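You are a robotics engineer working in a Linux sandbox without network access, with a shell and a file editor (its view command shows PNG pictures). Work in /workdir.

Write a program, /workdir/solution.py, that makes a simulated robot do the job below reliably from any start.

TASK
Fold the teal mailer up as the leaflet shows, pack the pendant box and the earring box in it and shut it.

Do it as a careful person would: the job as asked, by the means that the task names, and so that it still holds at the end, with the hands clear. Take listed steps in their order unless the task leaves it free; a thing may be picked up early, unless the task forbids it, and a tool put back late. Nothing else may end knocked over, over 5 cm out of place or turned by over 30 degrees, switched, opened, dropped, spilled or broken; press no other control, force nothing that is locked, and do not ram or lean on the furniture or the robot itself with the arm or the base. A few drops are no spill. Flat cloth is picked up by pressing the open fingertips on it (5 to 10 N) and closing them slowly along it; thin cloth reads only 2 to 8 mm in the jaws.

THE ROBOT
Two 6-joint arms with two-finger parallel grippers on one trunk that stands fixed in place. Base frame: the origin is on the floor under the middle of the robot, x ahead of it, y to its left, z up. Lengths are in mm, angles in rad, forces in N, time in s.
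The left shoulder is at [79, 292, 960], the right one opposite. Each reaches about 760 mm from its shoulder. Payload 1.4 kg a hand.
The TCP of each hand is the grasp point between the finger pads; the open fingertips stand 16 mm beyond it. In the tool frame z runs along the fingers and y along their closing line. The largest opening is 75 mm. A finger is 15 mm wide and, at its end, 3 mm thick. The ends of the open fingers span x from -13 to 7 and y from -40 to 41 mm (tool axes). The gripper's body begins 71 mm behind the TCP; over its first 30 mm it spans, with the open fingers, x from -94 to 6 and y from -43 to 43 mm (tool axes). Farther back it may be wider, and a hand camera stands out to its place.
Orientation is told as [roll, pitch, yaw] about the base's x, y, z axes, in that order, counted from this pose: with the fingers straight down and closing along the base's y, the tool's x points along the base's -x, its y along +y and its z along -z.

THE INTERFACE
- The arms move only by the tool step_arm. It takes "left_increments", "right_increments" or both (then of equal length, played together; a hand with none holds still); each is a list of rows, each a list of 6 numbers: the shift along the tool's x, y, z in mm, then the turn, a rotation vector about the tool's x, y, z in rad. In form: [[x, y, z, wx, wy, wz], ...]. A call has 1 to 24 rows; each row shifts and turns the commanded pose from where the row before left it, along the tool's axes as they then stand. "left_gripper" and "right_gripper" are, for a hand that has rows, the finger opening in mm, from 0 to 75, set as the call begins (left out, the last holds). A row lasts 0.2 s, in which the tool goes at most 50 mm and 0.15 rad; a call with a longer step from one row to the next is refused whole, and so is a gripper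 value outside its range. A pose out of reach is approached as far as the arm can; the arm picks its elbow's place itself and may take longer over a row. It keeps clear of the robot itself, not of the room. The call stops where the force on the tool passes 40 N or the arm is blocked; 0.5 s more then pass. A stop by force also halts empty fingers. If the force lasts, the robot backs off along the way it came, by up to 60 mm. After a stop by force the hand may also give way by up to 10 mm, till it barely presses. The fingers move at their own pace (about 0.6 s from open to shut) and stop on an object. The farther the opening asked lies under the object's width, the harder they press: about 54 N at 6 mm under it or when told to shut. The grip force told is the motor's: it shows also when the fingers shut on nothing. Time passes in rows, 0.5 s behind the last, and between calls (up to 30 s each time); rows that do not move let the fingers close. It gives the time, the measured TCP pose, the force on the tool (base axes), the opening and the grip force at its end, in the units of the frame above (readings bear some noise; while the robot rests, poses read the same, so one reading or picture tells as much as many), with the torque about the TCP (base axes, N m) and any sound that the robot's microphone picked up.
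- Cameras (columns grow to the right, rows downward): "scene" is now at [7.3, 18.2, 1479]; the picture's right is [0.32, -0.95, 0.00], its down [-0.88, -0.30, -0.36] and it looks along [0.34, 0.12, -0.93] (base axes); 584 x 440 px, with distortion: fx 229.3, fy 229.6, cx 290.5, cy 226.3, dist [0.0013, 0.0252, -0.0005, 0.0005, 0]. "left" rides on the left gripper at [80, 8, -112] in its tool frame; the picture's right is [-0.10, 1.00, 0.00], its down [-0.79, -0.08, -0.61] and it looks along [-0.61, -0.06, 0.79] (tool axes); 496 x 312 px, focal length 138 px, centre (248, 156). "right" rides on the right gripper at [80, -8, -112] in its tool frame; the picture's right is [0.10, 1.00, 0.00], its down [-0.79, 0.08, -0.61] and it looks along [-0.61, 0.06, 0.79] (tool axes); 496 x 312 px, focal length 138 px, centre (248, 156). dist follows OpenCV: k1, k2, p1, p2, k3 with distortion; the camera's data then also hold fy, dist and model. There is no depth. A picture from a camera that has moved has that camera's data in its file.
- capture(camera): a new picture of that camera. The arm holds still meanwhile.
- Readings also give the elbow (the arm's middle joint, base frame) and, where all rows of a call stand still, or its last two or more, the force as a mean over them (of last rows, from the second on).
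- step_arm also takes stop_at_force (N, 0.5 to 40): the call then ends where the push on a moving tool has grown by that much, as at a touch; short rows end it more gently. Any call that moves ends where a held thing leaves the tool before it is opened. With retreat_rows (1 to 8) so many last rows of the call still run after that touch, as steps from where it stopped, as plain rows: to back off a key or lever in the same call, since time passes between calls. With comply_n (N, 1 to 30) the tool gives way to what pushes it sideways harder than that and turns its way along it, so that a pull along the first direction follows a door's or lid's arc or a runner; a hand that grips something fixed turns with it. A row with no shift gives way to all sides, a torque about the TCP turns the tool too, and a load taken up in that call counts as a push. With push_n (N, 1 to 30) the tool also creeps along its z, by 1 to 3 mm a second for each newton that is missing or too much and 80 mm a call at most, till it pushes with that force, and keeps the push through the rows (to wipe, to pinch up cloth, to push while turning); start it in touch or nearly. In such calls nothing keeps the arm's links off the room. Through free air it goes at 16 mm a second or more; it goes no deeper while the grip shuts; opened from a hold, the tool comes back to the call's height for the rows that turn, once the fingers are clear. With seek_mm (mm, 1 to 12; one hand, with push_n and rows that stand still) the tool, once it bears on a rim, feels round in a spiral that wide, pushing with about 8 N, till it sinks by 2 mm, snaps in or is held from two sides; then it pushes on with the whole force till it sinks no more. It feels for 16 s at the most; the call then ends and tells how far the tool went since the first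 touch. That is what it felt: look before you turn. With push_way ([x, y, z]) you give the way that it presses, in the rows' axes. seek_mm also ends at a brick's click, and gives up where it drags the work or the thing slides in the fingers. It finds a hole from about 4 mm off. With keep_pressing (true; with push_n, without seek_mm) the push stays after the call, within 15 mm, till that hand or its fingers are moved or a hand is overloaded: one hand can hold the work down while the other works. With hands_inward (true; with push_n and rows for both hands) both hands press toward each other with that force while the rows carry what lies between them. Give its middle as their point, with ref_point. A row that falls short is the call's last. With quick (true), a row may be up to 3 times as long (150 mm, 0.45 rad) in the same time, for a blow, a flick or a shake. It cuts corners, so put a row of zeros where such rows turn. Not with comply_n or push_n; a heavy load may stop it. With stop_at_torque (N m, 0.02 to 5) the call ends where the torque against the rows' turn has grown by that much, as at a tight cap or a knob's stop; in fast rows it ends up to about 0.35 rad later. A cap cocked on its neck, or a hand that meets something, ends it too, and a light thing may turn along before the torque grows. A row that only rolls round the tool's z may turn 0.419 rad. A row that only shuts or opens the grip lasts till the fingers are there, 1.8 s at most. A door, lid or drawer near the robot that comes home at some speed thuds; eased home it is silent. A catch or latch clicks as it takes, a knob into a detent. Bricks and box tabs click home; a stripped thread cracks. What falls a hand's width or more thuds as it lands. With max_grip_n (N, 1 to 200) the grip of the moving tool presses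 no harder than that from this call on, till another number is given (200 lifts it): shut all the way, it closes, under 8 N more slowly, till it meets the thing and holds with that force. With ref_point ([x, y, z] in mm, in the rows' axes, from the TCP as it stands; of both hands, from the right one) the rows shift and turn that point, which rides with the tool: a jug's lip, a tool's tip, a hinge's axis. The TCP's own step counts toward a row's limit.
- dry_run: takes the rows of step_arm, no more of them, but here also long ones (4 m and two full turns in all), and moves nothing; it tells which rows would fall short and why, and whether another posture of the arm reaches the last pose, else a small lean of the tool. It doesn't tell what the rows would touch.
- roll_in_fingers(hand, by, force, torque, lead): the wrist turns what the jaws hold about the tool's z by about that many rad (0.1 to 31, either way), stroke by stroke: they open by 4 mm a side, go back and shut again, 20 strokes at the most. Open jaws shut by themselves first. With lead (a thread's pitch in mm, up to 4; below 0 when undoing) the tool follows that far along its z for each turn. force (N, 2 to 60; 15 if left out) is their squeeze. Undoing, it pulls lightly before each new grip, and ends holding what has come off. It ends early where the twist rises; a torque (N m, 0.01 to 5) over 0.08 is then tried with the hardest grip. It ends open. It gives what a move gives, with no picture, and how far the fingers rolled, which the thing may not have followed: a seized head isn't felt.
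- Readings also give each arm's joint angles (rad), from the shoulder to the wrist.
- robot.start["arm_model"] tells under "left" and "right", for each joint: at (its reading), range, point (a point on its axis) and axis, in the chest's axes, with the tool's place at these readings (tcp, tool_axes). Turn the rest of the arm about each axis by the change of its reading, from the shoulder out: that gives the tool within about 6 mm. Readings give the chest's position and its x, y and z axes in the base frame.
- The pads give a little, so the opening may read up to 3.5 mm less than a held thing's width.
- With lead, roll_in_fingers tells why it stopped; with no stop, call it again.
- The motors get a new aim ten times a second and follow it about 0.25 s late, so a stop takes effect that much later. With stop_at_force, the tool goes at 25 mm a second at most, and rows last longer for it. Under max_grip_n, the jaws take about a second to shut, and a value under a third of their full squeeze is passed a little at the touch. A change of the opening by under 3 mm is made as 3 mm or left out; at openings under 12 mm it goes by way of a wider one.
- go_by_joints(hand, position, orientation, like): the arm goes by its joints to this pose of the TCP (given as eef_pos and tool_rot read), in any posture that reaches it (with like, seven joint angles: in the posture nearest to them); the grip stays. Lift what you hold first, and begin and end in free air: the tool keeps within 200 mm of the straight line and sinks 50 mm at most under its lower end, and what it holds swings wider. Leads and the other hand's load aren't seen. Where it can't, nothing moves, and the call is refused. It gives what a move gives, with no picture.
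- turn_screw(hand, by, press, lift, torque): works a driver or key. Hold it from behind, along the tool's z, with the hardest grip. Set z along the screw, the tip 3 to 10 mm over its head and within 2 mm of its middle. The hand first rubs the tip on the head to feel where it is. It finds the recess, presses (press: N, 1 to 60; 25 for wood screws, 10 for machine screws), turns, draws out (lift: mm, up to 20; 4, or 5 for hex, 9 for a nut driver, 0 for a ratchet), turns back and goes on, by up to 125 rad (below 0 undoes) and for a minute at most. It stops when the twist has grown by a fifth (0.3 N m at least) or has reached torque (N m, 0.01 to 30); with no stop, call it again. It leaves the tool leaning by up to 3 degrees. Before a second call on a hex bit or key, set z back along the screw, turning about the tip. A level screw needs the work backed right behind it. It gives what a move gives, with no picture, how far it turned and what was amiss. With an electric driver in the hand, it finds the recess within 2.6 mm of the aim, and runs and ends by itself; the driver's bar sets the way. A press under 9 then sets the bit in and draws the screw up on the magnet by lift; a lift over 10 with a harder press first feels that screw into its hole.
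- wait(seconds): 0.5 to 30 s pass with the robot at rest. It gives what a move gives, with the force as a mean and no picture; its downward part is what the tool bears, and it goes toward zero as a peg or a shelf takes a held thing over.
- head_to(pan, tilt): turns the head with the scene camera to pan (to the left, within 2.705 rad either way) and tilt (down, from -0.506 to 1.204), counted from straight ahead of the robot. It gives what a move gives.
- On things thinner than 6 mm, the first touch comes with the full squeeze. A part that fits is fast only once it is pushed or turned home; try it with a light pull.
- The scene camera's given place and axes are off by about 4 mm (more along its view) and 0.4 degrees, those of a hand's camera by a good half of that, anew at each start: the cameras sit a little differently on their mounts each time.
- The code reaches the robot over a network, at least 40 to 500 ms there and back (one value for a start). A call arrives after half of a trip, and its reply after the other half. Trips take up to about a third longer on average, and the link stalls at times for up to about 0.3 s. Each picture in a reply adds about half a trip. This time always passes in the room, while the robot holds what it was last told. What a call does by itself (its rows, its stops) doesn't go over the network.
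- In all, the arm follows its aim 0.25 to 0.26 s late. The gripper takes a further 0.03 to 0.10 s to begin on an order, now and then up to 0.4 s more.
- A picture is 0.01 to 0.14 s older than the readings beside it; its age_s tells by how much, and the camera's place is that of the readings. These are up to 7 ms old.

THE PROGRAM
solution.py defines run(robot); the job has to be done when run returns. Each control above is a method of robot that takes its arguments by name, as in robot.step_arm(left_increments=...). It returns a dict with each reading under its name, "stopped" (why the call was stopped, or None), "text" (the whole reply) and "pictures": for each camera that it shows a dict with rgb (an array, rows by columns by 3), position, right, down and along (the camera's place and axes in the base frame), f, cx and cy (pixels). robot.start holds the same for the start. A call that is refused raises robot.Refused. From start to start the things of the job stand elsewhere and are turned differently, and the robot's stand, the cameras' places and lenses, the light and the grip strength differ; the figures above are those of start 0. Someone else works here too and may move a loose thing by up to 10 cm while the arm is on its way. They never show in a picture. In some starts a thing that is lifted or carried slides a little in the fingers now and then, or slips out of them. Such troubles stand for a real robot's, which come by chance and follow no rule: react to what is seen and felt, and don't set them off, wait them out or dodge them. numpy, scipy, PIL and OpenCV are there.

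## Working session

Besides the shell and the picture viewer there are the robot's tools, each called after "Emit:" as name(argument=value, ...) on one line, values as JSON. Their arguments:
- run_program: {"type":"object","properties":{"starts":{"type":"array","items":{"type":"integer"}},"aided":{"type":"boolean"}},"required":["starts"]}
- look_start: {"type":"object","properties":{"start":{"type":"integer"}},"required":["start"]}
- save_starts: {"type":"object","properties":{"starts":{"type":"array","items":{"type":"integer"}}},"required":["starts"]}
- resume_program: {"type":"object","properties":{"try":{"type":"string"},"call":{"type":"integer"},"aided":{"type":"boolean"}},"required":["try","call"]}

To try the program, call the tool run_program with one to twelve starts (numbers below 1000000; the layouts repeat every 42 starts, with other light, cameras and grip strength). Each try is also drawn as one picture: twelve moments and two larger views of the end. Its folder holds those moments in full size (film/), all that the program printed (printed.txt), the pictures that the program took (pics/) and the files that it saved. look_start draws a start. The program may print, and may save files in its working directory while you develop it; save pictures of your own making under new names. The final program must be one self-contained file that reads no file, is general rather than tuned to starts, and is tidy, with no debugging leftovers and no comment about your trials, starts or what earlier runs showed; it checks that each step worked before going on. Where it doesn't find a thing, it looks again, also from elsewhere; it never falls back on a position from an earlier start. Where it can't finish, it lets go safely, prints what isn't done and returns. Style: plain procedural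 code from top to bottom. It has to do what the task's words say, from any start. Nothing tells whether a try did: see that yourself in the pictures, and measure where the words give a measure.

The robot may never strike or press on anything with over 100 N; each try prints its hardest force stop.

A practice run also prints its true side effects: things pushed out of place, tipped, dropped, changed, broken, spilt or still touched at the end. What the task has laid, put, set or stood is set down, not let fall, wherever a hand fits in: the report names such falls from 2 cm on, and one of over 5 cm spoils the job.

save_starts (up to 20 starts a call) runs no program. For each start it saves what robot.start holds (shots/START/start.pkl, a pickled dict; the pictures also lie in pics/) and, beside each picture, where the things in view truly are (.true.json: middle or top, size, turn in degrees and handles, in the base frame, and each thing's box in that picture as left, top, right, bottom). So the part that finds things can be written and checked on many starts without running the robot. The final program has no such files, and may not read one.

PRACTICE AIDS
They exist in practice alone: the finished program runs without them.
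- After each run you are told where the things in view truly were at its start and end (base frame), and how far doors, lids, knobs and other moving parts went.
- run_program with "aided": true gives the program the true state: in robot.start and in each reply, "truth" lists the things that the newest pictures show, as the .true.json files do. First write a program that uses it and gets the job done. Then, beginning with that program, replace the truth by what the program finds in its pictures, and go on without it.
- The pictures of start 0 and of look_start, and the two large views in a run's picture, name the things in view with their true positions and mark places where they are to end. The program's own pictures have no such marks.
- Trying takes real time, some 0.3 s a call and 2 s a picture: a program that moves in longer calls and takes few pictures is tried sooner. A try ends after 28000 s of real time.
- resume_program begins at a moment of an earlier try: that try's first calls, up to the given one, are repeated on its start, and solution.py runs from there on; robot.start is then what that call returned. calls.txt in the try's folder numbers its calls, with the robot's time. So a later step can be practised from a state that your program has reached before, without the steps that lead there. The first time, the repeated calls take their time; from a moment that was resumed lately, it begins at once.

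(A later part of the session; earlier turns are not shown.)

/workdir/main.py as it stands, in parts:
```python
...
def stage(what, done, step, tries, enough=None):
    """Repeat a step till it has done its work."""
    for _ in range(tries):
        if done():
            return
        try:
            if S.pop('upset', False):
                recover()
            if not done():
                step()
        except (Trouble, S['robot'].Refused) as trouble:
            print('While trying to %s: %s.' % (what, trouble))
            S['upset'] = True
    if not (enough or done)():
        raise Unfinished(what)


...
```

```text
truly, parts that move: teal mailer front wall turns from 90 (shut) to 0 (open) degrees: 0 at the start, 0 to 158.3 on the way, 88.2 at the end; teal mailer right front ear turns from 90 (shut) to 0 (open) degrees: -0 at the start, -68.8 to 156.6 on the way, 89.5 at the end; teal mailer right outer wall turns from 90 (shut) to 0 (open) degrees: -0 at the start, -0.2 to 90.4 on the way, 89.7 at the end; teal mailer back wall turns from 90 (shut) to 0 (open) degrees: -0 at the start, -0.1 to 149.9 on the way, 91.2 at the end; teal mailer right wall top turns from 90 (shut) to 0 (open) degrees: -0 at the start, -0.5 to 85.2 on the way, 78.4 at the end; teal mailer left front ear turns from 90 (shut) to 0 (open) degrees: -0 at the start, -68.8 to 0.2 on the way, -65.5 at the end; teal mailer right inner wall turns from 90 (shut) to 0 (open) degrees: -0 at the start, -0 to 110 on the way, 100.8 at the end; teal mailer right back ear turns from 90 (shut) to 0 (open) degrees: 0 at the start, -33.2 to 158.4 on the way, 89.5 at the end

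start 3: the program ran to its end; ended at 1854 s after 1032 calls; force stops 0; side effects: none; picture: runs/079_start3/film.png
truly, at the start (base frame, mm): teal mailer middle [360.0, 166.0, 741.0], turned -58.0 degrees; pendant box middle [304.0, -175.0, 762.0], turned -125.0 degrees; teal mailer inside top [364.0, 168.0, 743.0], turned -58.0 degrees; earring box middle [375.0, -231.0, 761.0], turned -125.0 degrees; teal mailer front wall middle [291.0, 122.0, 741.0], turned to 0.0 degrees (shut 90.0, open 0.0); order board middle [340.0, -203.0, 746.0], turned -128.0 degrees; teal mailer left front ear middle [231.0, 217.0, 741.0], turned to -0.0 degrees (shut 90.0, open 0.0); teal mailer right front ear middle [352.0, 27.0, 741.0], turned to -0.0 degrees (shut 90.0, open 0.0); teal mailer left outer wall middle [293.0, 272.0, 741.0], turned to -0.0 degrees (shut 90.0, open 0.0); teal mailer left wall top middle [275.0, 301.0, 741.0], turned to -0.0 degrees (shut 90.0, open 0.0); teal mailer back wall middle [431.0, 210.0, 741.0], turned to -0.0 degrees (shut 90.0, open 0.0); teal mailer left back ear middle [369.0, 305.0, 741.0], turned to 0.0 degrees (shut 90.0, open 0.0); teal mailer right inner wall middle [464.0, 2.0, 741.0], turned to -0.0 degrees (shut 90.0, open 0.0); teal mailer left inner wall middle [257.0, 330.0, 741.0], turned to -0.0 degrees (shut 90.0, open 0.0); teal mailer right wall top middle [446.0, 31.0, 741.0], turned to -0.0 degrees (shut 90.0, open 0.0); teal mailer right outer wall middle [427.0, 60.0, 741.0], turned to -0.0 degrees (shut 90.0, open 0.0)
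truly, at the end (base frame, mm): order board middle [340.0, -203.0, 746.0], turned -128.0 degrees; teal mailer left lid wing middle [400.0, 120.0, 814.0], turned to 88.3 degrees (shut 90.0, open 0.0); teal mailer left wall top middle [401.0, 128.0, 805.0], turned to 88.1 degrees (shut 90.0, open 0.0); teal mailer left outer wall middle [400.0, 131.0, 773.0], turned to 89.6 degrees (shut 90.0, open 0.0); teal mailer tuck flap middle [371.0, 25.0, 866.0], turned to 25.2 degrees (shut 90.0, open 0.0); teal mailer lid middle [436.0, 44.0, 833.0], turned to 54.3 degrees (shut 90.0, open 0.0); teal mailer front wall middle [378.0, 27.0, 773.0], turned to 90.3 degrees (shut 90.0, open 0.0); teal mailer right outer wall middle [454.0, -48.0, 773.0], turned to 89.6 degrees (shut 90.0, open 0.0)
truly, parts that move: teal mailer front wall turns from 90 (shut) to 0 (open) degrees: 0 at the start, 0 to 146.2 on the way, 90.3 at the end; teal mailer left front ear turns from 90 (shut) to 0 (open) degrees: -0 at the start, -26.8 to 156.2 on the way, 89.4 at the end; teal mailer right front ear turns from 90 (shut) to 0 (open) degrees: -0 at the start, -24.8 to 155.1 on the way, 89.5 at the end; teal mailer left outer wall turns from 90 (shut) to 0 (open) degrees: -0 at the start, -1.2 to 92.3 on the way, 89.6 at the end; teal mailer left wall top turns from 90 (shut) to 0 (open) degrees: -0 at the start, -0 to 97.2 on the way, 88.1 at the end; teal mailer back wall turns from 90 (shut) to 0 (open) degrees: -0 at the start, -0.1 to 151.5 on the way, 90.8 at the end; teal mailer left back ear turns from 90 (shut) to 0 (open) degrees: 0 at the start, -39.6 to 149.5 on the way, 89.4 at the end; teal mailer right inner wall turns from 90 (shut) to 0 (open) degrees: -0 at the start, -0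 to 109 on the way, 97 at the end

start 5: the program ran to its end; ended at 1256 s after 810 calls; force stops 2, the hardest at 44 N; side effects: none; picture: runs/079_start5/film.png
truly, at the start (base frame, mm): teal mailer middle [401.0, 195.0, 741.0], turned -84.0 degrees; pendant box middle [521.0, -166.0, 762.0], turned 151.0 degrees; teal mailer inside top [405.0, 196.0, 743.0], turned -84.0 degrees; earring box middle [473.0, -242.0, 761.0], turned 151.0 degrees; teal mailer front wall middle [319.0, 187.0, 741.0], turned to 0.0 degrees (shut 90.0, open 0.0); teal mailer right front ear middle [331.0, 75.0, 741.0], turned to -0.0 degrees (shut 90.0, open 0.0); teal mailer right outer wall middle [414.0, 71.0, 741.0], turned to -0.0 degrees (shut 90.0, open 0.0); teal mailer right inner wall middle [421.0, 2.0, 741.0], turned to -0.0 degrees (shut 90.0, open 0.0); teal mailer left front ear middle [308.0, 299.0, 741.0], turned to -0.0 degrees (shut 90.0, open 0.0); teal mailer right wall top middle [417.0, 36.0, 741.0], turned to -0.0 degrees (shut 90.0, open 0.0); teal mailer back wall middle [484.0, 204.0, 741.0], turned to -0.0 degrees (shut 90.0, open 0.0); teal mailer left outer wall middle [388.0, 320.0, 741.0], turned to -0.0 degrees (shut 90.0, open 0.0); teal mailer right back ear middle [494.0, 92.0, 741.0], turned to 0.0 degrees (shut 90.0, open 0.0); teal mailer left wall top middle [385.0, 354.0, 741.0], turned to -0.0 degrees (shut 90.0, open 0.0); teal mailer left back ear middle [471.0, 315.0, 741.0], turned to 0.0 degrees (shut 90.0, open 0.0); teal mailer left inner wall middle [381.0, 388.0, 741.0], turned to -0.0 degrees (shut 90.0, open 0.0)
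truly, at the end (base frame, mm): teal mailer middle [388.0, 61.0, 742.0], turned -89.0 degrees; pendant box middle [521.0, -166.0, 762.0], turned 151.0 degrees; teal mailer inside top [392.0, 61.0, 743.0], turned -89.0 degrees; earring box middle [473.0, -242.0, 761.0], turned 151.0 degrees; teal mailer left wall top middle [386.0, 197.0, 792.0], turned to 33.6 degrees (shut 90.0, open 0.0); teal mailer left inner wall middle [386.0, 169.0, 808.0], turned to 74.6 degrees (shut 90.0, open 0.0); teal mailer left front ear middle [315.0, 168.0, 769.0], turned to -36.0 degrees (shut 90.0, open 0.0); teal mailer left lid wing middle [467.0, 165.0, 847.0], turned to 26.5 degrees (shut 90.0, open 0.0); teal mailer left outer wall middle [386.0, 175.0, 766.0], turned to 48.2 degrees (shut 90.0, open 0.0); teal mailer left back ear middle [435.0, 162.0, 778.0], turned to 62.9 degrees (shut 90.0, open 0.0); teal mailer right inner wall middle [393.0, -132.0, 749.0], turned to 13.0 degrees (shut 90.0, open 0.0); teal mailer tuck flap middle [490.0, 63.0, 922.0], turned to 0.1 degrees (shut 90.0, open 0.0); order board middle [497.0, -204.0, 746.0], turned 148.0 degrees; teal mailer front wall middle [330.0, 60.0, 773.0], turned to 77.3 degrees (shut 90.0, open 0.0); teal mailer lid middle [479.0, 63.0, 845.0], turned to 22.0 degrees (shut 90.0, open 0.0); teal mailer right front ear middle [355.0, -30.0, 776.0], turned to 87.9 degrees (shut 90.0, open 0.0)
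truly, parts that move: teal mailer front wall turns from 90 (shut) to 0 (open) degrees: 0 at the start, 0 to 155.3 on the way, 77.3 at the end; teal mailer right front ear turns from 90 (shut) to 0 (open) degrees: -0 at the start, -58 to 159.7 on the way, 87.9 at the end; teal mailer right outer wall turns from 90 (shut) to 0 (open) degrees: -0 at the start, -0.5 to 5.1 on the way, 0.1 at the end; teal mailer right inner wall turns from 90 (shut) to 0 (open) degrees: -0 at the start, -0 to 37.5 on the way, 13 at the end; teal mailer left front ear turns from 90 (shut) to 0 (open) degrees: -0 at the start, -73.9 to 0.1 on the way, -36 at the end; teal mailer right wall top turns from 90 (shut) to 0 (open) degrees: -0 at the start, -0.3 to 13 on the way, 0.9 at the end; teal mailer back wall turns from 90 (shut) to 0 (open) degrees: -0 at the start, -0.1 to 147.6 on the way, 60 at the end; teal mailer left outer wall turns from 90 (shut) to 0 (open) degrees: -0 at the start, -0.2 to 90.5 on the way, 48.2 at the end

start 11: the program ran to its end; ended at 460 s after 252 calls; force stops 1, the hardest at 43 N; side effects: none; picture: runs/079_start11/film.png
truly, at the start (base frame, mm): teal mailer middle [251.0, 101.0, 741.0], turned -23.0 degrees; pendant box middle [604.0, -80.0, 762.0], turned -152.0 degrees; teal mailer inside top [253.0, 105.0, 743.0], turned -23.0 degrees; earring box middle [641.0, -162.0, 761.0], turned -152.0 degrees; teal mailer back wall middle [284.0, 177.0, 741.0], turned to -0.0 degrees (shut 90.0, open 0.0); teal mailer right back ear middle [387.0, 132.0, 741.0], turned to 0.0 degrees (shut 90.0, open 0.0); teal mailer lid middle [316.0, 252.0, 741.0], turned to -0.0 degrees (shut 90.0, open 0.0); teal mailer right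 outer wall middle [366.0, 52.0, 741.0], turned to -0.0 degrees (shut 90.0, open 0.0); teal mailer right lid wing middle [413.0, 211.0, 741.0], turned to 0.0 degrees (shut 90.0, open 0.0); teal mailer right wall top middle [399.0, 38.0, 741.0], turned to -0.0 degrees (shut 90.0, open 0.0); teal mailer left back ear middle [180.0, 220.0, 741.0], turned to 0.0 degrees (shut 90.0, open 0.0); teal mailer front wall middle [219.0, 25.0, 741.0], turned to 0.0 degrees (shut 90.0, open 0.0); teal mailer right front ear middle [323.0, -18.0, 741.0], turned to -0.0 degrees (shut 90.0, open 0.0); teal mailer left outer wall middle [136.0, 150.0, 741.0], turned to -0.0 degrees (shut 90.0, open 0.0); teal mailer left lid wing middle [219.0, 293.0, 741.0], turned to 0.0 degrees (shut 90.0, open 0.0); teal mailer right inner wall middle [430.0, 25.0, 741.0], turned to -0.0 degrees (shut 90.0, open 0.0)
truly, at the end (base frame, mm): teal mailer middle [392.0, 48.0, 742.0], turned -70.0 degrees; pendant box middle [604.0, -80.0, 762.0], turned -153.0 degrees; teal mailer inside top [395.0, 50.0, 743.0], turned -70.0 degrees; earring box middle [641.0, -162.0, 761.0], turned -153.0 degrees; teal mailer left inner wall middle [325.0, 229.0, 749.0], turned to 12.6 degrees (shut 90.0, open 0.0); teal mailer left wall top middle [337.0, 198.0, 742.0], turned to 0.6 degrees (shut 90.0, open 0.0); teal mailer left outer wall middle [349.0, 165.0, 742.0], turned to 0.0 degrees (shut 90.0, open 0.0); teal mailer left back ear middle [429.0, 182.0, 742.0], turned to 0.3 degrees (shut 90.0, open 0.0); teal mailer left front ear middle [276.0, 126.0, 742.0], turned to 0.3 degrees (shut 90.0, open 0.0); mailer leaflet middle [542.0, 428.0, 873.0], turned -32.0 degrees; teal mailer right inner wall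 middle [458.0, -133.0, 748.0], turned to 11.8 degrees (shut 90.0, open 0.0); teal mailer left lid wing middle [510.0, 204.0, 742.0], turned to 0.3 degrees (shut 90.0, open 0.0); teal mailer right front ear middle [354.0, -86.0, 742.0], turned to 0.2 degrees (shut 90.0, open 0.0); teal mailer right wall top middle [447.0, -102.0, 742.0], turned to 0.2 degrees (shut 90.0, open 0.0); teal mailer right outer wall middle [435.0, -69.0, 742.0], turned to 0.0 degrees (shut 90.0, open 0.0); teal mailer back wall middle [470.0, 77.0, 742.0], turned to -0.1 degrees (shut 90.0, open 0.0)
truly, parts that move: teal mailer back wall turns from 90 (shut) to 0 (open) degrees: -0 at the start, -0.2 to 0.1 on the way, -0.1 at the end; teal mailer right back ear turns from 90 (shut) to 0 (open) degrees: 0 at the start, 0 to 0.5 on the way, 0.5 at the end; teal mailer lid turns from 90 (shut) to 0 (open) degrees: -0 at the start, -0 to 0.1 on the way, 0 at the end; teal mailer right outer wall turns from 90 (shut) to 0 (open) degrees: -0 at the start, -0.2 to 0.1 on the way, 0 at the end; teal mailer right lid wing turns from 90 (shut) to 0 (open) degrees: 0 at the start, 0 to 1 on the way, 0.7 at the end; teal mailer right wall top turns from 90 (shut) to 0 (open) degrees: -0 at the start, -0 to 14.6 on the way, 0.2 at the end; teal mailer left back ear turns from 90 (shut) to 0 (open) degrees: 0 at the start, 0 to 0.6 on the way, 0.3 at the end; teal mailer front wall turns from 90 (shut) to 0 (open) degrees: 0 at the start, 0 to 0.2 on the way, 0.2 at the end

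start 20: the program ran to its end; ended at 2175 s after 1001 calls; force stops 0; side effects: none; picture: runs/079_start20/film.png
truly, at the start (base frame, mm): teal mailer middle [436.0, -36.0, 741.0], turned -19.0 degrees; pendant box middle [691.0, -254.0, 762.0], turned -58.0 degrees; teal mailer inside top [437.0, -32.0, 743.0], turned -19.0 degrees; earring box middle [769.0, -211.0, 761.0], turned -58.0 degrees; teal mailer left inner wall middle [253.0, 28.0, 741.0], turned to -0.0 degrees (shut 90.0, open 0.0); teal mailer left wall top middle [285.0, 17.0, 741.0], turned to -0.0 degrees (shut 90.0, open 0.0); teal mailer left outer wall middle [318.0, 5.0, 741.0], turned to -0.0 degrees (shut 90.0, open 0.0); teal mailer left back ear middle [356.0, 78.0, 741.0], turned to 0.0 degrees (shut 90.0, open 0.0); teal mailer left front ear middle [303.0, -76.0, 741.0], turned to -0.0 degrees (shut 90.0, open 0.0); teal mailer left lid wing middle [391.0, 154.0, 741.0], turned to 0.0 degrees (shut 90.0, open 0.0); teal mailer front wall middle [409.0, -114.0, 741.0], turned to 0.0 degrees (shut 90.0, open 0.0); teal mailer back wall middle [463.0, 43.0, 741.0], turned to -0.0 degrees (shut 90.0, open 0.0); teal mailer lid middle [490.0, 119.0, 741.0], turned to -0.0 degrees (shut 90.0, open 0.0); teal mailer right front ear middle [515.0, -150.0, 741.0], turned to -0.0 degrees (shut 90.0, open 0.0); teal mailer tuck flap middle [516.0, 193.0, 741.0], turned to -0.0 degrees (shut 90.0, open 0.0); teal mailer right outer wall middle [554.0, -77.0, 741.0], turned to -0.0 degrees (shut 90.0, open 0.0)
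truly, at the end (base frame, mm): teal mailer middle [419.0, 59.0, 741.0], turned -80.0 degrees; teal mailer left lid wing middle [402.0, 140.0, 816.0], turned to 88.2 degrees (shut 90.0, open 0.0); teal mailer left wall top middle [404.0, 148.0, 805.0], turned to 89.3 degrees (shut 90.0, open 0.0); teal mailer left outer wall middle [403.0, 152.0, 773.0], turned to 89.6 degrees (shut 90.0, open 0.0); teal mailer tuck flap middle [383.0, 53.0, 891.0], turned to -37.0 degrees (shut 90.0, open 0.0); teal mailer lid middle [430.0, 61.0, 834.0], turned to 52.8 degrees (shut 90.0, open 0.0); teal mailer front wall middle [369.0, 51.0, 773.0], turned to 89.9 degrees (shut 90.0, open 0.0); teal mailer right lid wing middle [431.0, -22.0, 816.0], turned to 88.9 degrees (shut 90.0, open 0.0); teal mailer right wall top middle [435.0, -29.0, 805.0], turned to 80.6 degrees (shut 90.0, open 0.0); teal mailer back wall middle [470.0, 68.0, 773.0], turned to 90.4 degrees (shut 90.0, open 0.0); teal mailer right outer wall middle [435.0, -33.0, 773.0], turned to 89.6 degrees (shut 90.0, open 0.0)
truly, parts that move: teal mailer left inner wall turns from 90 (shut) to 0 (open) degrees: -0 at the start, -0 to 109.8 on the way, 90 at the end; teal mailer left wall top turns from 90 (shut) to 0 (open) degrees: -0 at the start, -1.8 to 93.6 on the way, 89.3 at the end; teal mailer left outer wall turns from 90 (shut) to 0 (open) degrees: -0 at the start, -0.2 to 90.4 on the way, 89.6 at the end; teal mailer left back ear turns from 90 (shut) to 0 (open) degrees: 0 at the start, -40.9 to 159.7 on the way, 89.4 at the end; teal mailer left front ear turns from 90 (shut) to 0 (open) degrees: -0 at the start, -53.3 to 154.7 on the way, 89.4 at the end; teal mailer left lid wing turns from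 90 (shut) to 0 (open) degrees: 0 at the start, -55.3 to 150.6 on the way, 88.2 at the end; teal mailer front wall turns from 90 (shut) to 0 (open) degrees: 0 at the start, -0.1 to 153.7 on the way, 89.9 at the end; teal mailer back wall turns from 90 (shut) to 0 (open) degrees: -0 at the start, -0.1 to 151.7 on the way, 90.4 at the end

start 27: the program ran to its end; ended at 1561 s after 847 calls; force stops 2, the hardest at 46 N; side effects: parcel board was pushed out of place; picture: runs/079_start27/film.png
truly, at the start (base frame, mm): teal mailer middle [492.0, 124.0, 741.0], turned -7.0 degrees; pendant box middle [725.0, -145.0, 762.0], turned 7.0 degrees; teal mailer inside top [492.0, 128.0, 743.0], turned -7.0 degrees; earring box middle [719.0, -55.0, 761.0], turned 7.0 degrees; teal mailer left inner wall middle [299.0, 147.0, 741.0], turned to -0.0 degrees (shut 90.0, open 0.0); teal mailer left wall top middle [333.0, 143.0, 741.0], turned to -0.0 degrees (shut 90.0, open 0.0); teal mailer left outer wall middle [367.0, 139.0, 741.0], turned to -0.0 degrees (shut 90.0, open 0.0); teal mailer left front ear middle [370.0, 56.0, 741.0], turned to -0.0 degrees (shut 90.0, open 0.0); teal mailer left back ear middle [389.0, 218.0, 741.0], turned to 0.0 degrees (shut 90.0, open 0.0); teal mailer front wall middle [482.0, 42.0, 741.0], turned to 0.0 degrees (shut 90.0, open 0.0); teal mailer left lid wing middle [407.0, 300.0, 741.0], turned to 0.0 degrees (shut 90.0, open 0.0); teal mailer back wall middle [501.0, 207.0, 741.0], turned to -0.0 degrees (shut 90.0, open 0.0); teal mailer lid middle [511.0, 287.0, 741.0], turned to -0.0 degrees (shut 90.0, open 0.0); teal mailer right front ear middle [594.0, 30.0, 741.0], turned to -0.0 degrees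 (shut 90.0, open 0.0); teal mailer right outer wall middle [616.0, 109.0, 741.0], turned to -0.0 degrees (shut 90.0, open 0.0); teal mailer right back ear middle [613.0, 192.0, 741.0], turned to 0.0 degrees (shut 90.0, open 0.0)
truly, at the end (base frame, mm): teal mailer middle [430.0, 30.0, 742.0], turned -68.0 degrees; pendant box middle [738.0, -200.0, 762.0], turned 25.0 degrees; teal mailer inside top [434.0, 32.0, 743.0], turned -68.0 degrees; earring box middle [705.0, -117.0, 761.0], turned 25.0 degrees; teal mailer left wall top middle [381.0, 153.0, 795.0], turned to 34.1 degrees (shut 90.0, open 0.0); teal mailer left lid wing middle [466.0, 144.0, 853.0], turned to 62.6 degrees (shut 90.0, open 0.0); teal mailer left inner wall middle [392.0, 127.0, 809.0], turned to 72.1 degrees (shut 90.0, open 0.0); teal mailer left outer wall middle [389.0, 135.0, 767.0], turned to 52.3 degrees (shut 90.0, open 0.0); teal mailer left front ear middle [367.0, 104.0, 773.0], turned to 84.8 degrees (shut 90.0, open 0.0); teal mailer left back ear middle [437.0, 132.0, 778.0], turned to 85.2 degrees (shut 90.0, open 0.0); teal mailer tuck flap middle [542.0, 75.0, 919.0], turned to 0.2 degrees (shut 90.0, open 0.0); teal mailer right inner wall middle [502.0, -149.0, 748.0], turned to 10.7 degrees (shut 90.0, open 0.0); teal mailer right front ear middle [435.0, -66.0, 773.0], turned to 85.9 degrees (shut 90.0, open 0.0); teal mailer lid middle [518.0, 65.0, 846.0], turned to 4.6 degrees (shut 90.0, open 0.0); teal mailer right wall top middle [490.0, -118.0, 742.0], turned to 0.8 degrees (shut 90.0, open 0.0); teal mailer front wall middle [380.0, 10.0, 773.0], turned to 85.1 degrees (shut 90.0, open 0.0)
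truly, parts that move: teal mailer left inner wall turns from 90 (shut) to 0 (open) degrees: -0 at the start, -0.1 to 129.6 on the way, 72.1 at the end; teal mailer left wall top turns from 90 (shut) to 0 (open) degrees: -0 at the start, -1 to 60.3 on the way, 34.1 at the end; teal mailer left outer wall turns from 90 (shut) to 0 (open) degrees: -0 at the start, -0.2 to 92.1 on the way, 52.3 at the end; teal mailer left front ear turns from 90 (shut) to 0 (open) degrees: -0 at the start, -50.8 to 150.9 on the way, 84.8 at the end; teal mailer left back ear turns from 90 (shut) to 0 (open) degrees: 0 at the start, -38.7 to 152.2 on the way, 85.2 at the end; teal mailer front wall turns from 90 (shut) to 0 (open) degrees: 0 at the start, 0 to 153 on the way, 85.1 at the end; teal mailer left lid wing turns from 90 (shut) to 0 (open) degrees: 0 at the start, -26.3 to 106.7 on the way, 62.6 at the end; teal mailer back wall turns from 90 (shut) to 0 (open) degrees: -0 at the start, -0.2 to 151.3 on the way, 65.7 at the end

start 29: the program ran to its end; ended at 1220 s after 760 calls; force stops 3, the hardest at 44 N; side effects: none; picture: runs/079_start29/film.png
truly, at the start (base frame, mm): teal mailer middle [448.0, 69.0, 741.0], turned -51.0 degrees; pendant box middle [745.0, -151.0, 762.0], turned 116.0 degrees; teal mailer inside top [451.0, 72.0, 743.0], turned -51.0 degrees; earring box middle [662.0, -186.0, 761.0], turned 116.0 degrees; teal mailer left front ear middle [314.0, 106.0, 741.0], turned to -0.0 degrees (shut 90.0, open 0.0); teal mailer left outer wall middle [370.0, 167.0, 741.0], turned to -0.0 degrees (shut 90.0, open 0.0); teal mailer left wall top middle [348.0, 194.0, 741.0], turned to -0.0 degrees (shut 90.0, open 0.0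); teal mailer front wall middle [384.0, 17.0, 741.0], turned to 0.0 degrees (shut 90.0, open 0.0); teal mailer left inner wall middle [326.0, 220.0, 741.0], turned to -0.0 degrees (shut 90.0, open 0.0); teal mailer right front ear middle [455.0, -69.0, 741.0], turned to -0.0 degrees (shut 90.0, open 0.0); teal mailer left back ear middle [441.0, 208.0, 741.0], turned to 0.0 degrees (shut 90.0, open 0.0); teal mailer back wall middle [513.0, 122.0, 741.0], turned to -0.0 degrees (shut 90.0, open 0.0); teal mailer right outer wall middle [527.0, -28.0, 741.0], turned to -0.0 degrees (shut 90.0, open 0.0); teal mailer right wall top middle [549.0, -55.0, 741.0], turned to -0.0 degrees (shut 90.0, open 0.0); teal mailer right inner wall middle [570.0, -81.0, 741.0], turned to -0.0 degrees (shut 90.0, open 0.0); teal mailer left lid wing middle [510.0, 254.0, 741.0], turned to 0.0 degrees (shut 90.0, open 0.0)
truly, at the end (base frame, mm): teal mailer middle [435.0, 31.0, 742.0], turned -72.0 degrees; pendant box middle [745.0, -151.0, 762.0], turned 116.0 degrees; teal mailer inside top [438.0, 32.0, 743.0], turned -72.0 degrees; earring box middle [662.0, -186.0, 761.0], turned 116.0 degrees; teal mailer left wall top middle [394.0, 152.0, 798.0], turned to 37.5 degrees (shut 90.0, open 0.0); teal mailer left lid wing middle [470.0, 153.0, 852.0], turned to -4.0 degrees (shut 90.0, open 0.0); teal mailer left inner wall middle [404.0, 123.0, 808.0], turned to 72.4 degrees (shut 90.0, open 0.0); teal mailer left outer wall middle [400.0, 136.0, 768.0], turned to 56.3 degrees (shut 90.0, open 0.0); teal mailer left front ear middle [363.0, 100.0, 779.0], turned to 92.2 degrees (shut 90.0, open 0.0); teal mailer left back ear middle [465.0, 157.0, 768.0], turned to -28.4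 degrees (shut 90.0, open 0.0); teal mailer tuck flap middle [507.0, 55.0, 930.0], turned to -0.4 degrees (shut 90.0, open 0.0); teal mailer right front ear middle [420.0, -71.0, 779.0], turned to 84.5 degrees (shut 90.0, open 0.0); teal mailer right inner wall middle [496.0, -152.0, 749.0], turned to 13.3 degrees (shut 90.0, open 0.0); teal mailer lid middle [501.0, 53.0, 853.0], turned to 8.8 degrees (shut 90.0, open 0.0); teal mailer right wall top middle [485.0, -121.0, 742.0], turned to 0.9 degrees (shut 90.0, open 0.0); teal mailer right outer wall middle [474.0, -88.0, 741.0], turned to 0.0 degrees (shut 90.0, open 0.0)
truly, parts that move: teal mailer left front ear turns from 90 (shut) to 0 (open) degrees: -0 at the start, -29.9 to 161.1 on the way, 92.2 at the end; teal mailer left outer wall turns from 90 (shut) to 0 (open) degrees: -0 at the start, -0.3 to 98.8 on the way, 56.3 at the end; teal mailer left wall top turns from 90 (shut) to 0 (open) degrees: -0 at the start, -2 to 71.4 on the way, 37.5 at the end; teal mailer front wall turns from 90 (shut) to 0 (open) degrees: 0 at the start, -0.9 to 147.7 on the way, 61 at the end; teal mailer left inner wall turns from 90 (shut) to 0 (open) degrees: -0 at the start, -0 to 121.5 on the way, 72.4 at the end; teal mailer right front ear turns from 90 (shut) to 0 (open) degrees: -0 at the start, -29.9 to 153.2 on the way, 84.5 at the end; teal mailer left back ear turns from 90 (shut) to 0 (open) degrees: 0 at the start, -65.9 to 0.3 on the way, -28.4 at the end; teal mailer back wall turns from 90 (shut) to 0 (open) degrees: -0 at the start, -0.1 to 94.1 on the way, 76.6 at the end

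start 34: the program ran to its end; ended at 1906 s after 933 calls; force stops 0; side effects: none; picture: runs/079_start34/film.png
truly, at the start (base frame, mm): teal mailer middle [409.0, 157.0, 741.0], turned -18.0 degrees; pendant box middle [639.0, -91.0, 762.0], turned -50.0 degrees; teal mailer inside top [410.0, 160.0, 743.0], turned -18.0 degrees; earring box middle [711.0, -37.0, 761.0], turned -50.0 degrees; teal mailer left outer wall middle [290.0, 195.0, 741.0], turned to -0.0 degrees (shut 90.0, open 0.0); teal mailer left back ear middle [327.0, 269.0, 741.0], turned to 0.0 degrees (shut 90.0, open 0.0); teal mailer left wall top middle [257.0, 206.0, 741.0], turned to -0.0 degrees (shut 90.0, open 0.0); teal mailer back wall middle [435.0, 236.0, 741.0], turned to -0.0 degrees (shut 90.0, open 0.0); teal mailer left inner wall middle [225.0, 217.0, 741.0], turned to -0.0 degrees (shut 90.0, open 0.0); teal mailer left front ear middle [276.0, 114.0, 741.0], turned to -0.0 degrees (shut 90.0, open 0.0); teal mailer left lid wing middle [360.0, 345.0, 741.0], turned to 0.0 degrees (shut 90.0, open 0.0); teal mailer front wall middle [383.0, 78.0, 741.0], turned to 0.0 degrees (shut 90.0, open 0.0); teal mailer lid middle [460.0, 313.0, 741.0], turned to -0.0 degrees (shut 90.0, open 0.0); teal mailer right back ear middle [541.0, 199.0, 741.0], turned to 0.0 degrees (shut 90.0, open 0.0); teal mailer right outer wall middle [528.0, 118.0, 741.0], turned to -0.0 degrees (shut 90.0, open 0.0); teal mailer tuck flap middle [484.0, 387.0, 741.0], turned to -0.0 degrees (shut 90.0, open 0.0)
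truly, at the end (base frame, mm): teal mailer middle [410.0, 26.0, 741.0], turned -76.0 degrees; pendant box middle [401.0, 57.0, 753.0], turned 17.0 degrees; teal mailer left wall top middle [389.0, 113.0, 805.0], turned to 85.6 degrees (shut 90.0, open 0.0); teal mailer left lid wing middle [387.0, 103.0, 815.0], turned to 93.2 degrees (shut 90.0, open 0.0); teal mailer left front ear middle [316.0, 105.0, 771.0], turned to -65.4 degrees (shut 90.0, open 0.0); teal mailer left outer wall middle [388.0, 116.0, 773.0], turned to 89.5 degrees (shut 90.0, open 0.0); teal mailer left inner wall middle [390.0, 110.0, 774.0], turned to 93.7 degrees (shut 90.0, open 0.0); teal mailer tuck flap middle [353.0, 12.0, 866.0], turned to 27.7 degrees (shut 90.0, open 0.0); teal mailer lid middle [419.0, 28.0, 833.0], turned to 53.5 degrees (shut 90.0, open 0.0); teal mailer right outer wall middle [432.0, -65.0, 773.0], turned to 89.7 degrees (shut 90.0, open 0.0); teal mailer front wall middle [359.0, 13.0, 773.0], turned to 88.0 degrees (shut 90.0, open 0.0); mailer leaflet middle [610.0, 509.0, 873.0], turned -49.0 degrees
truly, parts that move: teal mailer left outer wall turns from 90 (shut) to 0 (open) degrees: -0 at the start, -0.2 to 90.4 on the way, 89.5 at the end; teal mailer left back ear turns from 90 (shut) to 0 (open) degrees: 0 at the start, -42.6 to 151.2 on the way, 89.4 at the end; teal mailer left wall top turns from 90 (shut) to 0 (open) degrees: -0 at the start, -0 to 98 on the way, 85.6 at the end; teal mailer back wall turns from 90 (shut) to 0 (open) degrees: -0 at the start, -0 to 152.3 on the way, 91.2 at the end; teal mailer left inner wall turns from 90 (shut) to 0 (open) degrees: -0 at the start, -0 to 110.3 on the way, 93.7 at the end; teal mailer left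 front ear turns from 90 (shut) to 0 (open) degrees: -0 at the start, -68.6 to 0.2 on the way, -65.4 at the end; teal mailer left lid wing turns from 90 (shut) to 0 (open) degrees: 0 at the start, -27.4 to 163.7 on the way, 93.2 at the end; teal mailer front wall turns from 90 (shut) to 0 (open) degrees: 0 at the start, 0 to 155.9 on the way, 88 at the end

start 39: the program ran to its end; ended at 800 s after 407 calls; force stops 1, the hardest at 53 N; side effects: none; picture: runs/079_start39/film.png
truly, at the start (base frame, mm): teal mailer middle [416.0, 74.0, 741.0], turned -62.0 degrees; pendant box middle [714.0, -33.0, 762.0], turned 119.0 degrees; teal mailer inside top [420.0, 76.0, 743.0], turned -62.0 degrees; earring box middle [634.0, -73.0, 761.0], turned 119.0 degrees; teal mailer left front ear middle [291.0, 134.0, 741.0], turned to -0.0 degrees (shut 90.0, open 0.0); teal mailer left wall top middle [340.0, 214.0, 741.0], turned to -0.0 degrees (shut 90.0, open 0.0); teal mailer left outer wall middle [357.0, 184.0, 741.0], turned to -0.0 degrees (shut 90.0, open 0.0); teal mailer left inner wall middle [324.0, 244.0, 741.0], turned to -0.0 degrees (shut 90.0, open 0.0); teal mailer front wall middle [344.0, 34.0, 741.0], turned to 0.0 degrees (shut 90.0, open 0.0); teal mailer left back ear middle [435.0, 211.0, 741.0], turned to 0.0 degrees (shut 90.0, open 0.0); teal mailer back wall middle [490.0, 113.0, 741.0], turned to -0.0 degrees (shut 90.0, open 0.0); teal mailer left lid wing middle [511.0, 244.0, 741.0], turned to 0.0 degrees (shut 90.0, open 0.0); teal mailer right front ear middle [398.0, -64.0, 741.0], turned to -0.0 degrees (shut 90.0, open 0.0); teal mailer lid middle [561.0, 152.0, 741.0], turned to -0.0 degrees (shut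 90.0, open 0.0); teal mailer right outer wall middle [476.0, -36.0, 741.0], turned to -0.0 degrees (shut 90.0, open 0.0); teal mailer right back ear middle [542.0, 14.0, 741.0], turned to 0.0 degrees (shut 90.0, open 0.0)
truly, at the end (base frame, mm): teal mailer middle [427.0, 40.0, 742.0], turned -79.0 degrees; pendant box middle [720.0, -31.0, 762.0], turned 119.0 degrees; teal mailer inside top [430.0, 41.0, 743.0], turned -79.0 degrees; earring box middle [639.0, -70.0, 761.0], turned 119.0 degrees; teal mailer left inner wall middle [389.0, 229.0, 750.0], turned to 15.1 degrees (shut 90.0, open 0.0); teal mailer left front ear middle [339.0, 136.0, 768.0], turned to -17.3 degrees (shut 90.0, open 0.0); teal mailer left wall top middle [395.0, 197.0, 742.0], turned to 0.3 degrees (shut 90.0, open 0.0); teal mailer left outer wall middle [402.0, 163.0, 742.0], turned to -0.0 degrees (shut 90.0, open 0.0); teal mailer left back ear middle [482.0, 166.0, 754.0], turned to -2.7 degrees (shut 90.0, open 0.0); teal mailer right front ear middle [383.0, -83.0, 768.0], turned to -15.9 degrees (shut 90.0, open 0.0); teal mailer right inner wall middle [464.0, -150.0, 747.0], turned to 10.6 degrees (shut 90.0, open 0.0); teal mailer right wall top middle [458.0, -117.0, 742.0], turned to -1.4 degrees (shut 90.0, open 0.0); teal mailer left lid wing middle [558.0, 173.0, 788.0], turned to -11.6 degrees (shut 90.0, open 0.0); teal mailer front wall middle [366.0, 28.0, 771.0], turned to 71.4 degrees (shut 90.0, open 0.0); mailer leaflet middle [596.0, 490.0, 873.0], turned -37.0 degrees; teal mailer right outer wall middle [451.0, -83.0, 742.0], turned to 0.3 degrees (shut 90.0, open 0.0)
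truly, parts that move: teal mailer left front ear turns from 90 (shut) to 0 (open) degrees: -0 at the start, -38.9 to 0.2 on the way, -17.3 at the end; teal mailer left wall top turns from 90 (shut) to 0 (open) degrees: -0 at the start, -0.7 to 12.1 on the way, 0.3 at the end; teal mailer left outer wall turns from 90 (shut) to 0 (open) degrees: -0 at the start, -0.4 to 0.7 on the way, -0 at the end; teal mailer left inner wall turns from 90 (shut) to 0 (open) degrees: -0 at the start, -0.1 to 15.5 on the way, 15.1 at the end; teal mailer front wall turns from 90 (shut) to 0 (open) degrees: 0 at the start, 0 to 149.7 on the way, 71.4 at the end; teal mailer left back ear turns from 90 (shut) to 0 (open) degrees: 0 at the start, -39.8 to 0.3 on the way, -2.7 at the end; teal mailer back wall turns from 90 (shut) to 0 (open) degrees: -0 at the start, -0.1 to 151.8 on the way, 26.5 at the end; teal mailer left lid wing turns from 90 (shut) to 0 (open) degrees: 0 at the start, -32.6 to 33.6 on the way, -11.6 at the end

start 41: the program ran to its end; ended at 1443 s after 969 calls; force stops 0; side effects: parcel back is still touched; picture: runs/079_start41/film.png
truly, at the start (base frame, mm): teal mailer middle [442.0, 131.0, 741.0], turned -74.0 degrees; pendant box middle [541.0, -240.0, 762.0], turned 77.0 degrees; teal mailer inside top [445.0, 133.0, 743.0], turned -74.0 degrees; earring box middle [455.0, -215.0, 761.0], turned 77.0 degrees; teal mailer front wall middle [362.0, 108.0, 741.0], turned to 0.0 degrees (shut 90.0, open 0.0); teal mailer left front ear middle [332.0, 216.0, 741.0], turned to -0.0 degrees (shut 90.0, open 0.0); teal mailer right front ear middle [395.0, 0.0, 741.0], turned to -0.0 degrees (shut 90.0, open 0.0); teal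 mailer left outer wall middle [406.0, 251.0, 741.0], turned to -0.0 degrees (shut 90.0, open 0.0); teal mailer left wall top middle [396.0, 285.0, 741.0], turned to -0.0 degrees (shut 90.0, open 0.0); teal mailer right outer wall middle [477.0, 12.0, 741.0], turned to -0.0 degrees (shut 90.0, open 0.0); teal mailer left inner wall middle [387.0, 317.0, 741.0], turned to -0.0 degrees (shut 90.0, open 0.0); teal mailer back wall middle [521.0, 155.0, 741.0], turned to -0.0 degrees (shut 90.0, open 0.0); order board middle [498.0, -228.0, 746.0], turned 74.0 degrees; teal mailer right wall top middle [487.0, -22.0, 741.0], turned to -0.0 degrees (shut 90.0, open 0.0); teal mailer left back ear middle [488.0, 262.0, 741.0], turned to 0.0 degrees (shut 90.0, open 0.0); teal mailer right inner wall middle [496.0, -54.0, 741.0], turned to -0.0 degrees (shut 90.0, open 0.0)
truly, at the end (base frame, mm): teal mailer middle [174.0, 75.0, 138.0], turned -70.0 degrees; pendant box middle [231.0, 53.0, 60.0], turned -160.0 degrees; teal mailer inside top [171.0, 74.0, 134.0], turned -70.0 degrees; earring box middle [213.0, 140.0, 56.0], turned 109.0 degrees; order board middle [498.0, -228.0, 746.0], turned 74.0 degrees
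truly, parts that move: teal mailer front wall turns from 90 (shut) to 0 (open) degrees: 0 at the start, 0 to 154.8 on the way, 89.7 at the end; teal mailer left front ear turns from 90 (shut) to 0 (open) degrees: -0 at the start, -57.2 to 153.8 on the way, 89.4 at the end; teal mailer right front ear turns from 90 (shut) to 0 (open) degrees: -0 at the start, -57.2 to 154.2 on the way, 89.5 at the end; teal mailer left outer wall turns from 90 (shut) to 0 (open) degrees: -0 at the start, -0.1 to 97.4 on the way, 89.6 at the end; teal mailer left wall top turns from 90 (shut) to 0 (open) degrees: -0 at the start, -0 to 93 on the way, 88.9 at the end; teal mailer right outer wall turns from 90 (shut) to 0 (open) degrees: -0 at the start, -0.2 to 90.4 on the way, 89.6 at the end; teal mailer left inner wall turns from 90 (shut) to 0 (open) degrees: -0 at the start, -0.1 to 109.9 on the way, 90.4 at the end; teal mailer back wall turns from 90 (shut) to 0 (open) degrees: -0 at the start, -0.1 to 151.5 on the way, 90.8 at the end
```

```bash
cd /workdir && ls -d runs/079* && for R in runs/079*; do echo "$R: $(grep -E 'Not done|Traceback|folded, packed|END' $R/out.txt | tr '\n' ' ' | cut -c1-200)"; grep 'While' $R/out.txt | sort | uniq -c | sed 's/While trying to //' ; done
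```

```text
runs/079_start0
runs/079_start1
runs/079_start11
runs/079_start2
runs/079_start20
runs/079_start27
runs/079_start29
runs/079_start3
runs/079_start34
runs/079_start39
runs/079_start41
runs/079_start5
runs/079_start0: Not done: could not fold the right inner wall, nor go on to the steps after it. Traceback (most recent call last):  119.7 END real 175 cpu 23 
      8 fold the right inner wall: a pose was out of reach.
      3 slide the blank within reach: a hand met something.
runs/079_start1: Not done: could not fold the left lid wing, nor go on to the steps after it.  328.7 END real 430 cpu 49 
runs/079_start11: Not done: could not fold the left lid wing, nor go on to the steps after it.  458.3 END real 540 cpu 58 
      1 slide the blank within reach: a hand met something.
runs/079_start2: The mailer is folded, packed and shut. 1333.7 END real 2097 cpu 315 
      1 pack the boxes: no room for the right hand at its goal.
      2 shut the lid: the hands cannot get at the tuck flap.
runs/079_start20: Not done: could not shut the lid, nor go on to the steps after it. 2172.6 END real 2997 cpu 430 
      1 pack the boxes: no room for the right hand at its goal.
      1 roll the left wall: no free way for the left hand.
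      1 shut the lid: 82.19074398109842 is not a number from 0 to 75.
      3 shut the lid: a pose was out of reach.
      1 shut the lid: the hands cannot get at the tuck flap.
runs/079_start27: Not done: could not roll the left wall, nor go on to the steps after it. 1559.8 END real 2287 cpu 337 
      2 roll the left wall: a hand met something.
      1 roll the left wall: no free way for the left hand.
runs/079_start29: Not done: could not roll the left wall, nor go on to the steps after it. 1219.7 END real 1845 cpu 302 
      3 roll the left wall: a hand met something.
      2 roll the left wall: no free way for the left hand.
runs/079_start3: Not done: could not shut the lid, nor go on to the steps after it. 1851.7 END real 2751 cpu 353 
      1 pack the boxes: no room for the right hand at its goal.
      1 roll the left wall: a pose was out of reach.
      2 roll the right wall: no hand can get at the right inner wall.
      4 shut the lid: the hands cannot get at the tuck flap.
runs/079_start34: Not done: could not shut the lid, nor go on to the steps after it. 1903.9 END real 2864 cpu 428 
      1 pack the boxes: no room for the right hand at its goal.
      5 shut the lid: the hands cannot get at the tuck flap.
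runs/079_start39: Not done: could not fold the left back ear, nor go on to the steps after it.  798.5 END real 1149 cpu 169 
      1 fold the back wall: a hand met something.
      1 fold the front wall: a hand met something.
runs/079_start41: Not done: could not shut the lid, nor go on to the steps after it. 1442.2 END real 2218 cpu 352 
      3 fold the back wall: no hand can get at the left lid wing.
      7 fold the left lid wing: no hand can get at the left lid wing.
      1 pack the boxes: no room for the right hand at its goal.
      1 roll the left wall: no hand can get at the left inner wall.
      1 shut the lid: no room for the right hand at its goal.
      3 shut the lid: the mailer has been moved.
runs/079_start5: Not done: could not roll the left wall, nor go on to the steps after it. 1255.5 END real 1995 cpu 299 
      2 roll the left wall: a hand met something.
```

```bash
cd /workdir && cut -c1-220 runs/079_start0/out.txt | head -40; echo; cut -c1-220 runs/079_start1/out.txt
```

```text
   0.0 == 0 find the mailer and the boxes
  16.9 room [ 616.4 -436.4] [  0.7   0.7 126.8] [-538.1  449.3   -5.3] [1.7 2.5 2.6 3.9 4.7] ('leaflet', array([663.5, 353.3, 838.6])) ('board', array([ 584.4, -181.2,  746. ])) ('pendant box', array([ 628.5, -201.7,  76
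  28.5   look 168/200 at 285,130,741,-8 t0 off [ 2.6 -1.1  0.8] WRONG lfe 65(-0) low 74(-0)
  42.3   look 164/221   WRONG lfe 66(-0) low 74(-0)
  61.8   look 200/292  off [-0.4 -0.5  0.7] WRONG low 90(-0)
  61.8 room [ 620.1 -434.8] [  0.7   0.7 117.6] [-529.   454.8   -5.3] [1.6 2.5 2.5 3.4 4.1] ('leaflet', array([663.7, 353.3, 838.6])) ('board', array([ 590.3, -181. ,  746. ])) ('pendant box', array([ 634.1, -202.2,  75
  61.8 == 28 slide the blank within reach
  61.8 slide [363.1  41.1 -72.7] [300.5  72.6 -38.5] -10.2 14.7 14.7
  77.2   look 83/138   WRONG lbe 50(0) low 80(-0)
  80.6 pin right (91 -87 5|y107 l0>-77) [0.9, 1.9, 16.8]
  87.7   look 93/140  off [2.7 1.5 1.2] WRONG low 90(-0)
  92.0 pin left (-23 169 2|y-44 l1>-34) [-1.9, 0.1, 6.9]
  95.0   look 184/230 at 303,78,742,-31 t0 off [ 1.2 -1.9  0.5] WRONG lfe 104(1)
 100.7 stopped: stopped in row 17 (left hand): the force on the tool passed its limit at 50 N (the readings are from after the stop); the commanded pose is now the measured one [] [-1.4, 0.2, 2.1] [-0.5, 0.1, 4.0]
While trying to slide the blank within reach: a hand met something.
 104.3   look 178/201 at 334,59,742,-49 t0  WRONG lfe 104(1)
 108.0 stopped: stopped in row 8 (left hand): the force on the tool passed its limit at 51 N (the readings are from after the stop); the commanded pose is now the measured one [] [-1.8, -0.7, 8.5] [-0.1, -0.1, 0.3]
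While trying to slide the blank within reach: a hand met something.
 110.4 stopped: stopped in row 7 (left hand): the force on the tool passed its limit at 55 N (the readings are from after the stop); the commanded pose is now the measured one [] [-2.8, 1.8, 12.4] [0.3, 0.5, -0.3]
While trying to slide the blank within reach: a hand met something.
 111.2 stopped: None ["left hand out of reach, approached as far as the arm can: row 1 (row 1: the arm can't take that pose from this posture; short by 14.0 mm and 0.017 rad)"] [-1.4, 0.4, -0.7] [-0.1, 0.3, 0.3]
While trying to fold the right inner wall: a pose was out of reach.
 112.0 stopped: None ["left hand out of reach, approached as far as the arm can: row 1 (row 1: the arm can't take that pose from this posture; short by 14.0 mm and 0.017 rad)"] [-0.8, 0.9, -1.2] [0.1, 0.3, 0.6]
While trying to fold the right inner wall: a pose was out of reach.
 112.8 stopped: None ["left hand out of reach, approached as far as the arm can: row 1 (row 1: the arm can't take that pose from this posture; short by 14.0 mm and 0.017 rad)"] [-0.1, 0.0, 0.7] [0.6, 0.5, -0.3]
While trying to fold the right inner wall: a pose was out of reach.
 113.5 stopped: None ["left hand out of reach, approached as far as the arm can: row 1 (row 1: the arm can't take that pose from this posture; short by 14.0 mm and 0.017 rad)"] [0.2, 1.0, -0.1] [0.3, 0.2, 0.1]
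While trying to fold the right inner wall: a pose was out of reach.
 114.3 stopped: None ["left hand out of reach, approached as far as the arm can: row 1 (row 1: the arm can't take that pose from this posture; short by 14.0 mm and 0.017 rad)"] [-0.6, 0.3, -1.7] [-0.4, -0.1, 0.9]
While trying to fold the right inner wall: a pose was out of reach.
 115.1 stopped: None ["left hand out of reach, approached as far as the arm can: row 1 (row 1: the arm can't take that pose from this posture; short by 14.0 mm and 0.017 rad)"] [1.0, -0.3, 1.9] [0.8, 0.2, -0.9]
While trying to fold the right inner wall: a pose was out of reach.
 115.9 stopped: None ["left hand out of reach, approached as far as the arm can: row 1 (row 1: the arm can't take that pose from this posture; short by 13.0 mm and 0.017 rad)"] [2.5, -0.2, 12.8] [0.4, 0.6, 0.2]
While trying to fold the right inner wall: a pose was out of reach.
 116.7 stopped: None ["left hand out of reach, approached as far as the arm can: row 1 (row 1: the arm can't take that pose from this posture; short by 13.0 mm and 0.017 rad)"] [1.2, -0.5, 0.4] [0.6, 0.1, -0.5]
While trying to fold the right inner wall: a pose was out of reach.
Not done: could not fold the right inner wall, nor go on to the steps after it.
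 119.7 stopped: None ['left hand out of reach, approached as far as the arm can: row 4 (row 4: joint 4 at its end (1 is at the shoulder); short by 16.0 mm and 0.0 rad)'] [-2.5, 1.7, -1.4] [0.7, 0.0, 0.6]
Traceback (most recent call last):
  File "solution.py", line 2219, in run

   0.0 == 0 find the mailer and the boxes
  16.5 room [ 691.9 -439. ] [  0.7   0.7 167.9] [-628.3  467.3    8.3] [1.5 1.7 2.7 4.3 4.7] ('leaflet', array([651.6, 450.2, 838.6])) ('board', array([ 675.9, -147.9,  746. ])) ('pendant box', array([ 720.9, -146.3,  76
  28.0   look 208/239 at 372,20,741,-30 t0 off [0.8 0.3 0.5] 
  54.9 room [ 697.8 -436.3] [  0.7   0.7 171.5] [-617.9  468.7   10.6] [1.4 1.6 2.2 3.7 3.9] ('leaflet', array([658.5, 449.8, 838.6])) ('board', array([ 675. , -146.8,  746. ])) ('pendant box', array([ 721.8, -138.8,  75
  54.9 == 27 slide the blank within reach
  54.9 slide [395.  45. -69.] [351.1  30.3 -41.8] 1.3 14.6 14.7
  68.8 pin right (129 -8 2|y163 l2>151) [-2.5, -1.9, 11.6]
  80.1 pin left (-94 74 1|y88 l1>-48) [-0.8, 0.1, 8.4]
  81.8   look 253/284 at 355,34,741,-40 t0  
  85.6   look 245/259 at 369,42,741,-60 t0  
  88.8   look 242/255 at 391,42,742,-67 t0  
  93.8 == 56 slide the blank within reach
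  93.8 == 56 fold the right inner wall
  93.8 plan lever right inner wall 13.4
 115.5 lever right riw 50 [3.6 0.9 0.3] [68.6 18.7 66.1  7.4 63.7  0.2] [-0.6  1.9 -1.4]
 118.3   look 128/136 riw 11 at 392,50,742,-67 t0  
 118.3 == 70 fold the left inner wall
 118.3 plan lever left inner wall 12.8
 140.3 lever left liw 50 [ 5.4  1.1 -1. ] [66.7 11.1 65.8  7.2 64.1  0. ] [ 2.6  2.2 -4.4]
 143.1   look 119/136 liw 13 at 393,38,742,-69 t0  
 143.1 == 86 fold the left lid wing
 143.1 plan lever left lid wing 9.1
 161.6 lever left llw 47 [ 2. -0. -2.] [59.   8.6 56.6  0.1 56.5  0.1] [-0.5 -2.3 -4.3]
 163.9   look 122/135 llw 2 at 393,36,742,-70 t0  WRONG liw 69(13)
 163.9 == 101 fold the left lid wing
 163.9 plan lever left lid wing 8.3
 169.8   look 166/169   WRONG liw 69(13)
 183.9 lever left llw 47 [ 3.3  1.5 -0.6] [51.7  0.9 51.2  0.1 51.   0.1] [ 5.9 -2.2 -7.8]
 186.3   look 119/135   WRONG liw 69(13) llw 7(2)
 186.3 == 118 fold the left lid wing
 186.3 plan lever left lid wing 4.9
 192.2   look 166/169   WRONG liw 69(13)
 206.0 lever left llw 47 [5.1 2.3 0.1] [50.9  0.2 50.4  0.  50.2  0.1] [ 3.7 -2.8 -8.3]
 208.4   look 120/137 at 391,34,742,-70 t0  WRONG liw 69(13) llw 7(2)
 208.4 == 133 fold the left lid wing
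 208.4 plan lever left lid wing 4.8
 214.3   look 169/173   WRONG liw 69(13)
 229.5 lever left llw 46 [6.2 0.6 0.1] [51.1  1.2 50.6  0.1 50.5  0.1] [ 8.2 -3.9 -8.2]
 231.8   look 118/135 at 388,32,742,-70 t0  WRONG liw 69(13)
 231.8 == 150 fold the left lid wing
 231.8 plan lever left lid wing 4.9
 238.1   look 164/168   WRONG liw 69(13)
 252.5 lever left llw 46 [ 4.9  0.5 -0.5] [51.5  0.6 50.9  0.1 50.8  0.1] [ 5.8 -4.3 -8.2]
 254.8   look 125/137 at 386,30,742,-71 t0  WRONG liw 69(13)
 254.8 == 167 fold the left lid wing
 254.8 plan lever left lid wing 8.1
 260.8   look 168/171   WRONG liw 69(13)
 276.4 lever left llw 47 [ 5.   1.  -0.4] [51.1  1.  50.5  0.  50.4  0. ] [ 8.2 -4.  -9.1]
 278.8   look 121/136 at 384,27,742,-71 t0  WRONG liw 69(13)
 278.8 == 184 fold the left lid wing
 278.8 plan lever left lid wing 8.1
 284.9   look 167/171   WRONG liw 69(13)
 297.9 lever left llw 47 [ 5.6  1.9 -0. ] [51.7  0.6 51.1  0.  51.1  0. ] [ 7.2 -4.  -8.7]
 300.3   look 126/138 at 381,24,742,-72 t0  WRONG liw 69(13)
 300.3 == 199 fold the left lid wing
 300.3 plan lever left lid wing 8.0
 306.5   look 167/172   WRONG liw 69(13)
 321.9 lever left llw 47 [6.1 0.2 0.6] [51.1  1.  50.5  0.1 50.6  0. ] [10.1 -4.9 -9.2]
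 324.3   look 122/138 at 378,19,742,-72 t0  WRONG liw 69(13)
Not done: could not fold the left lid wing, nor go on to the steps after it.
 328.7   look 203/216 liw 13 llw 2 riw 11 at 378,19,742,-72 t0  
 328.7 END real 430 cpu 49
```

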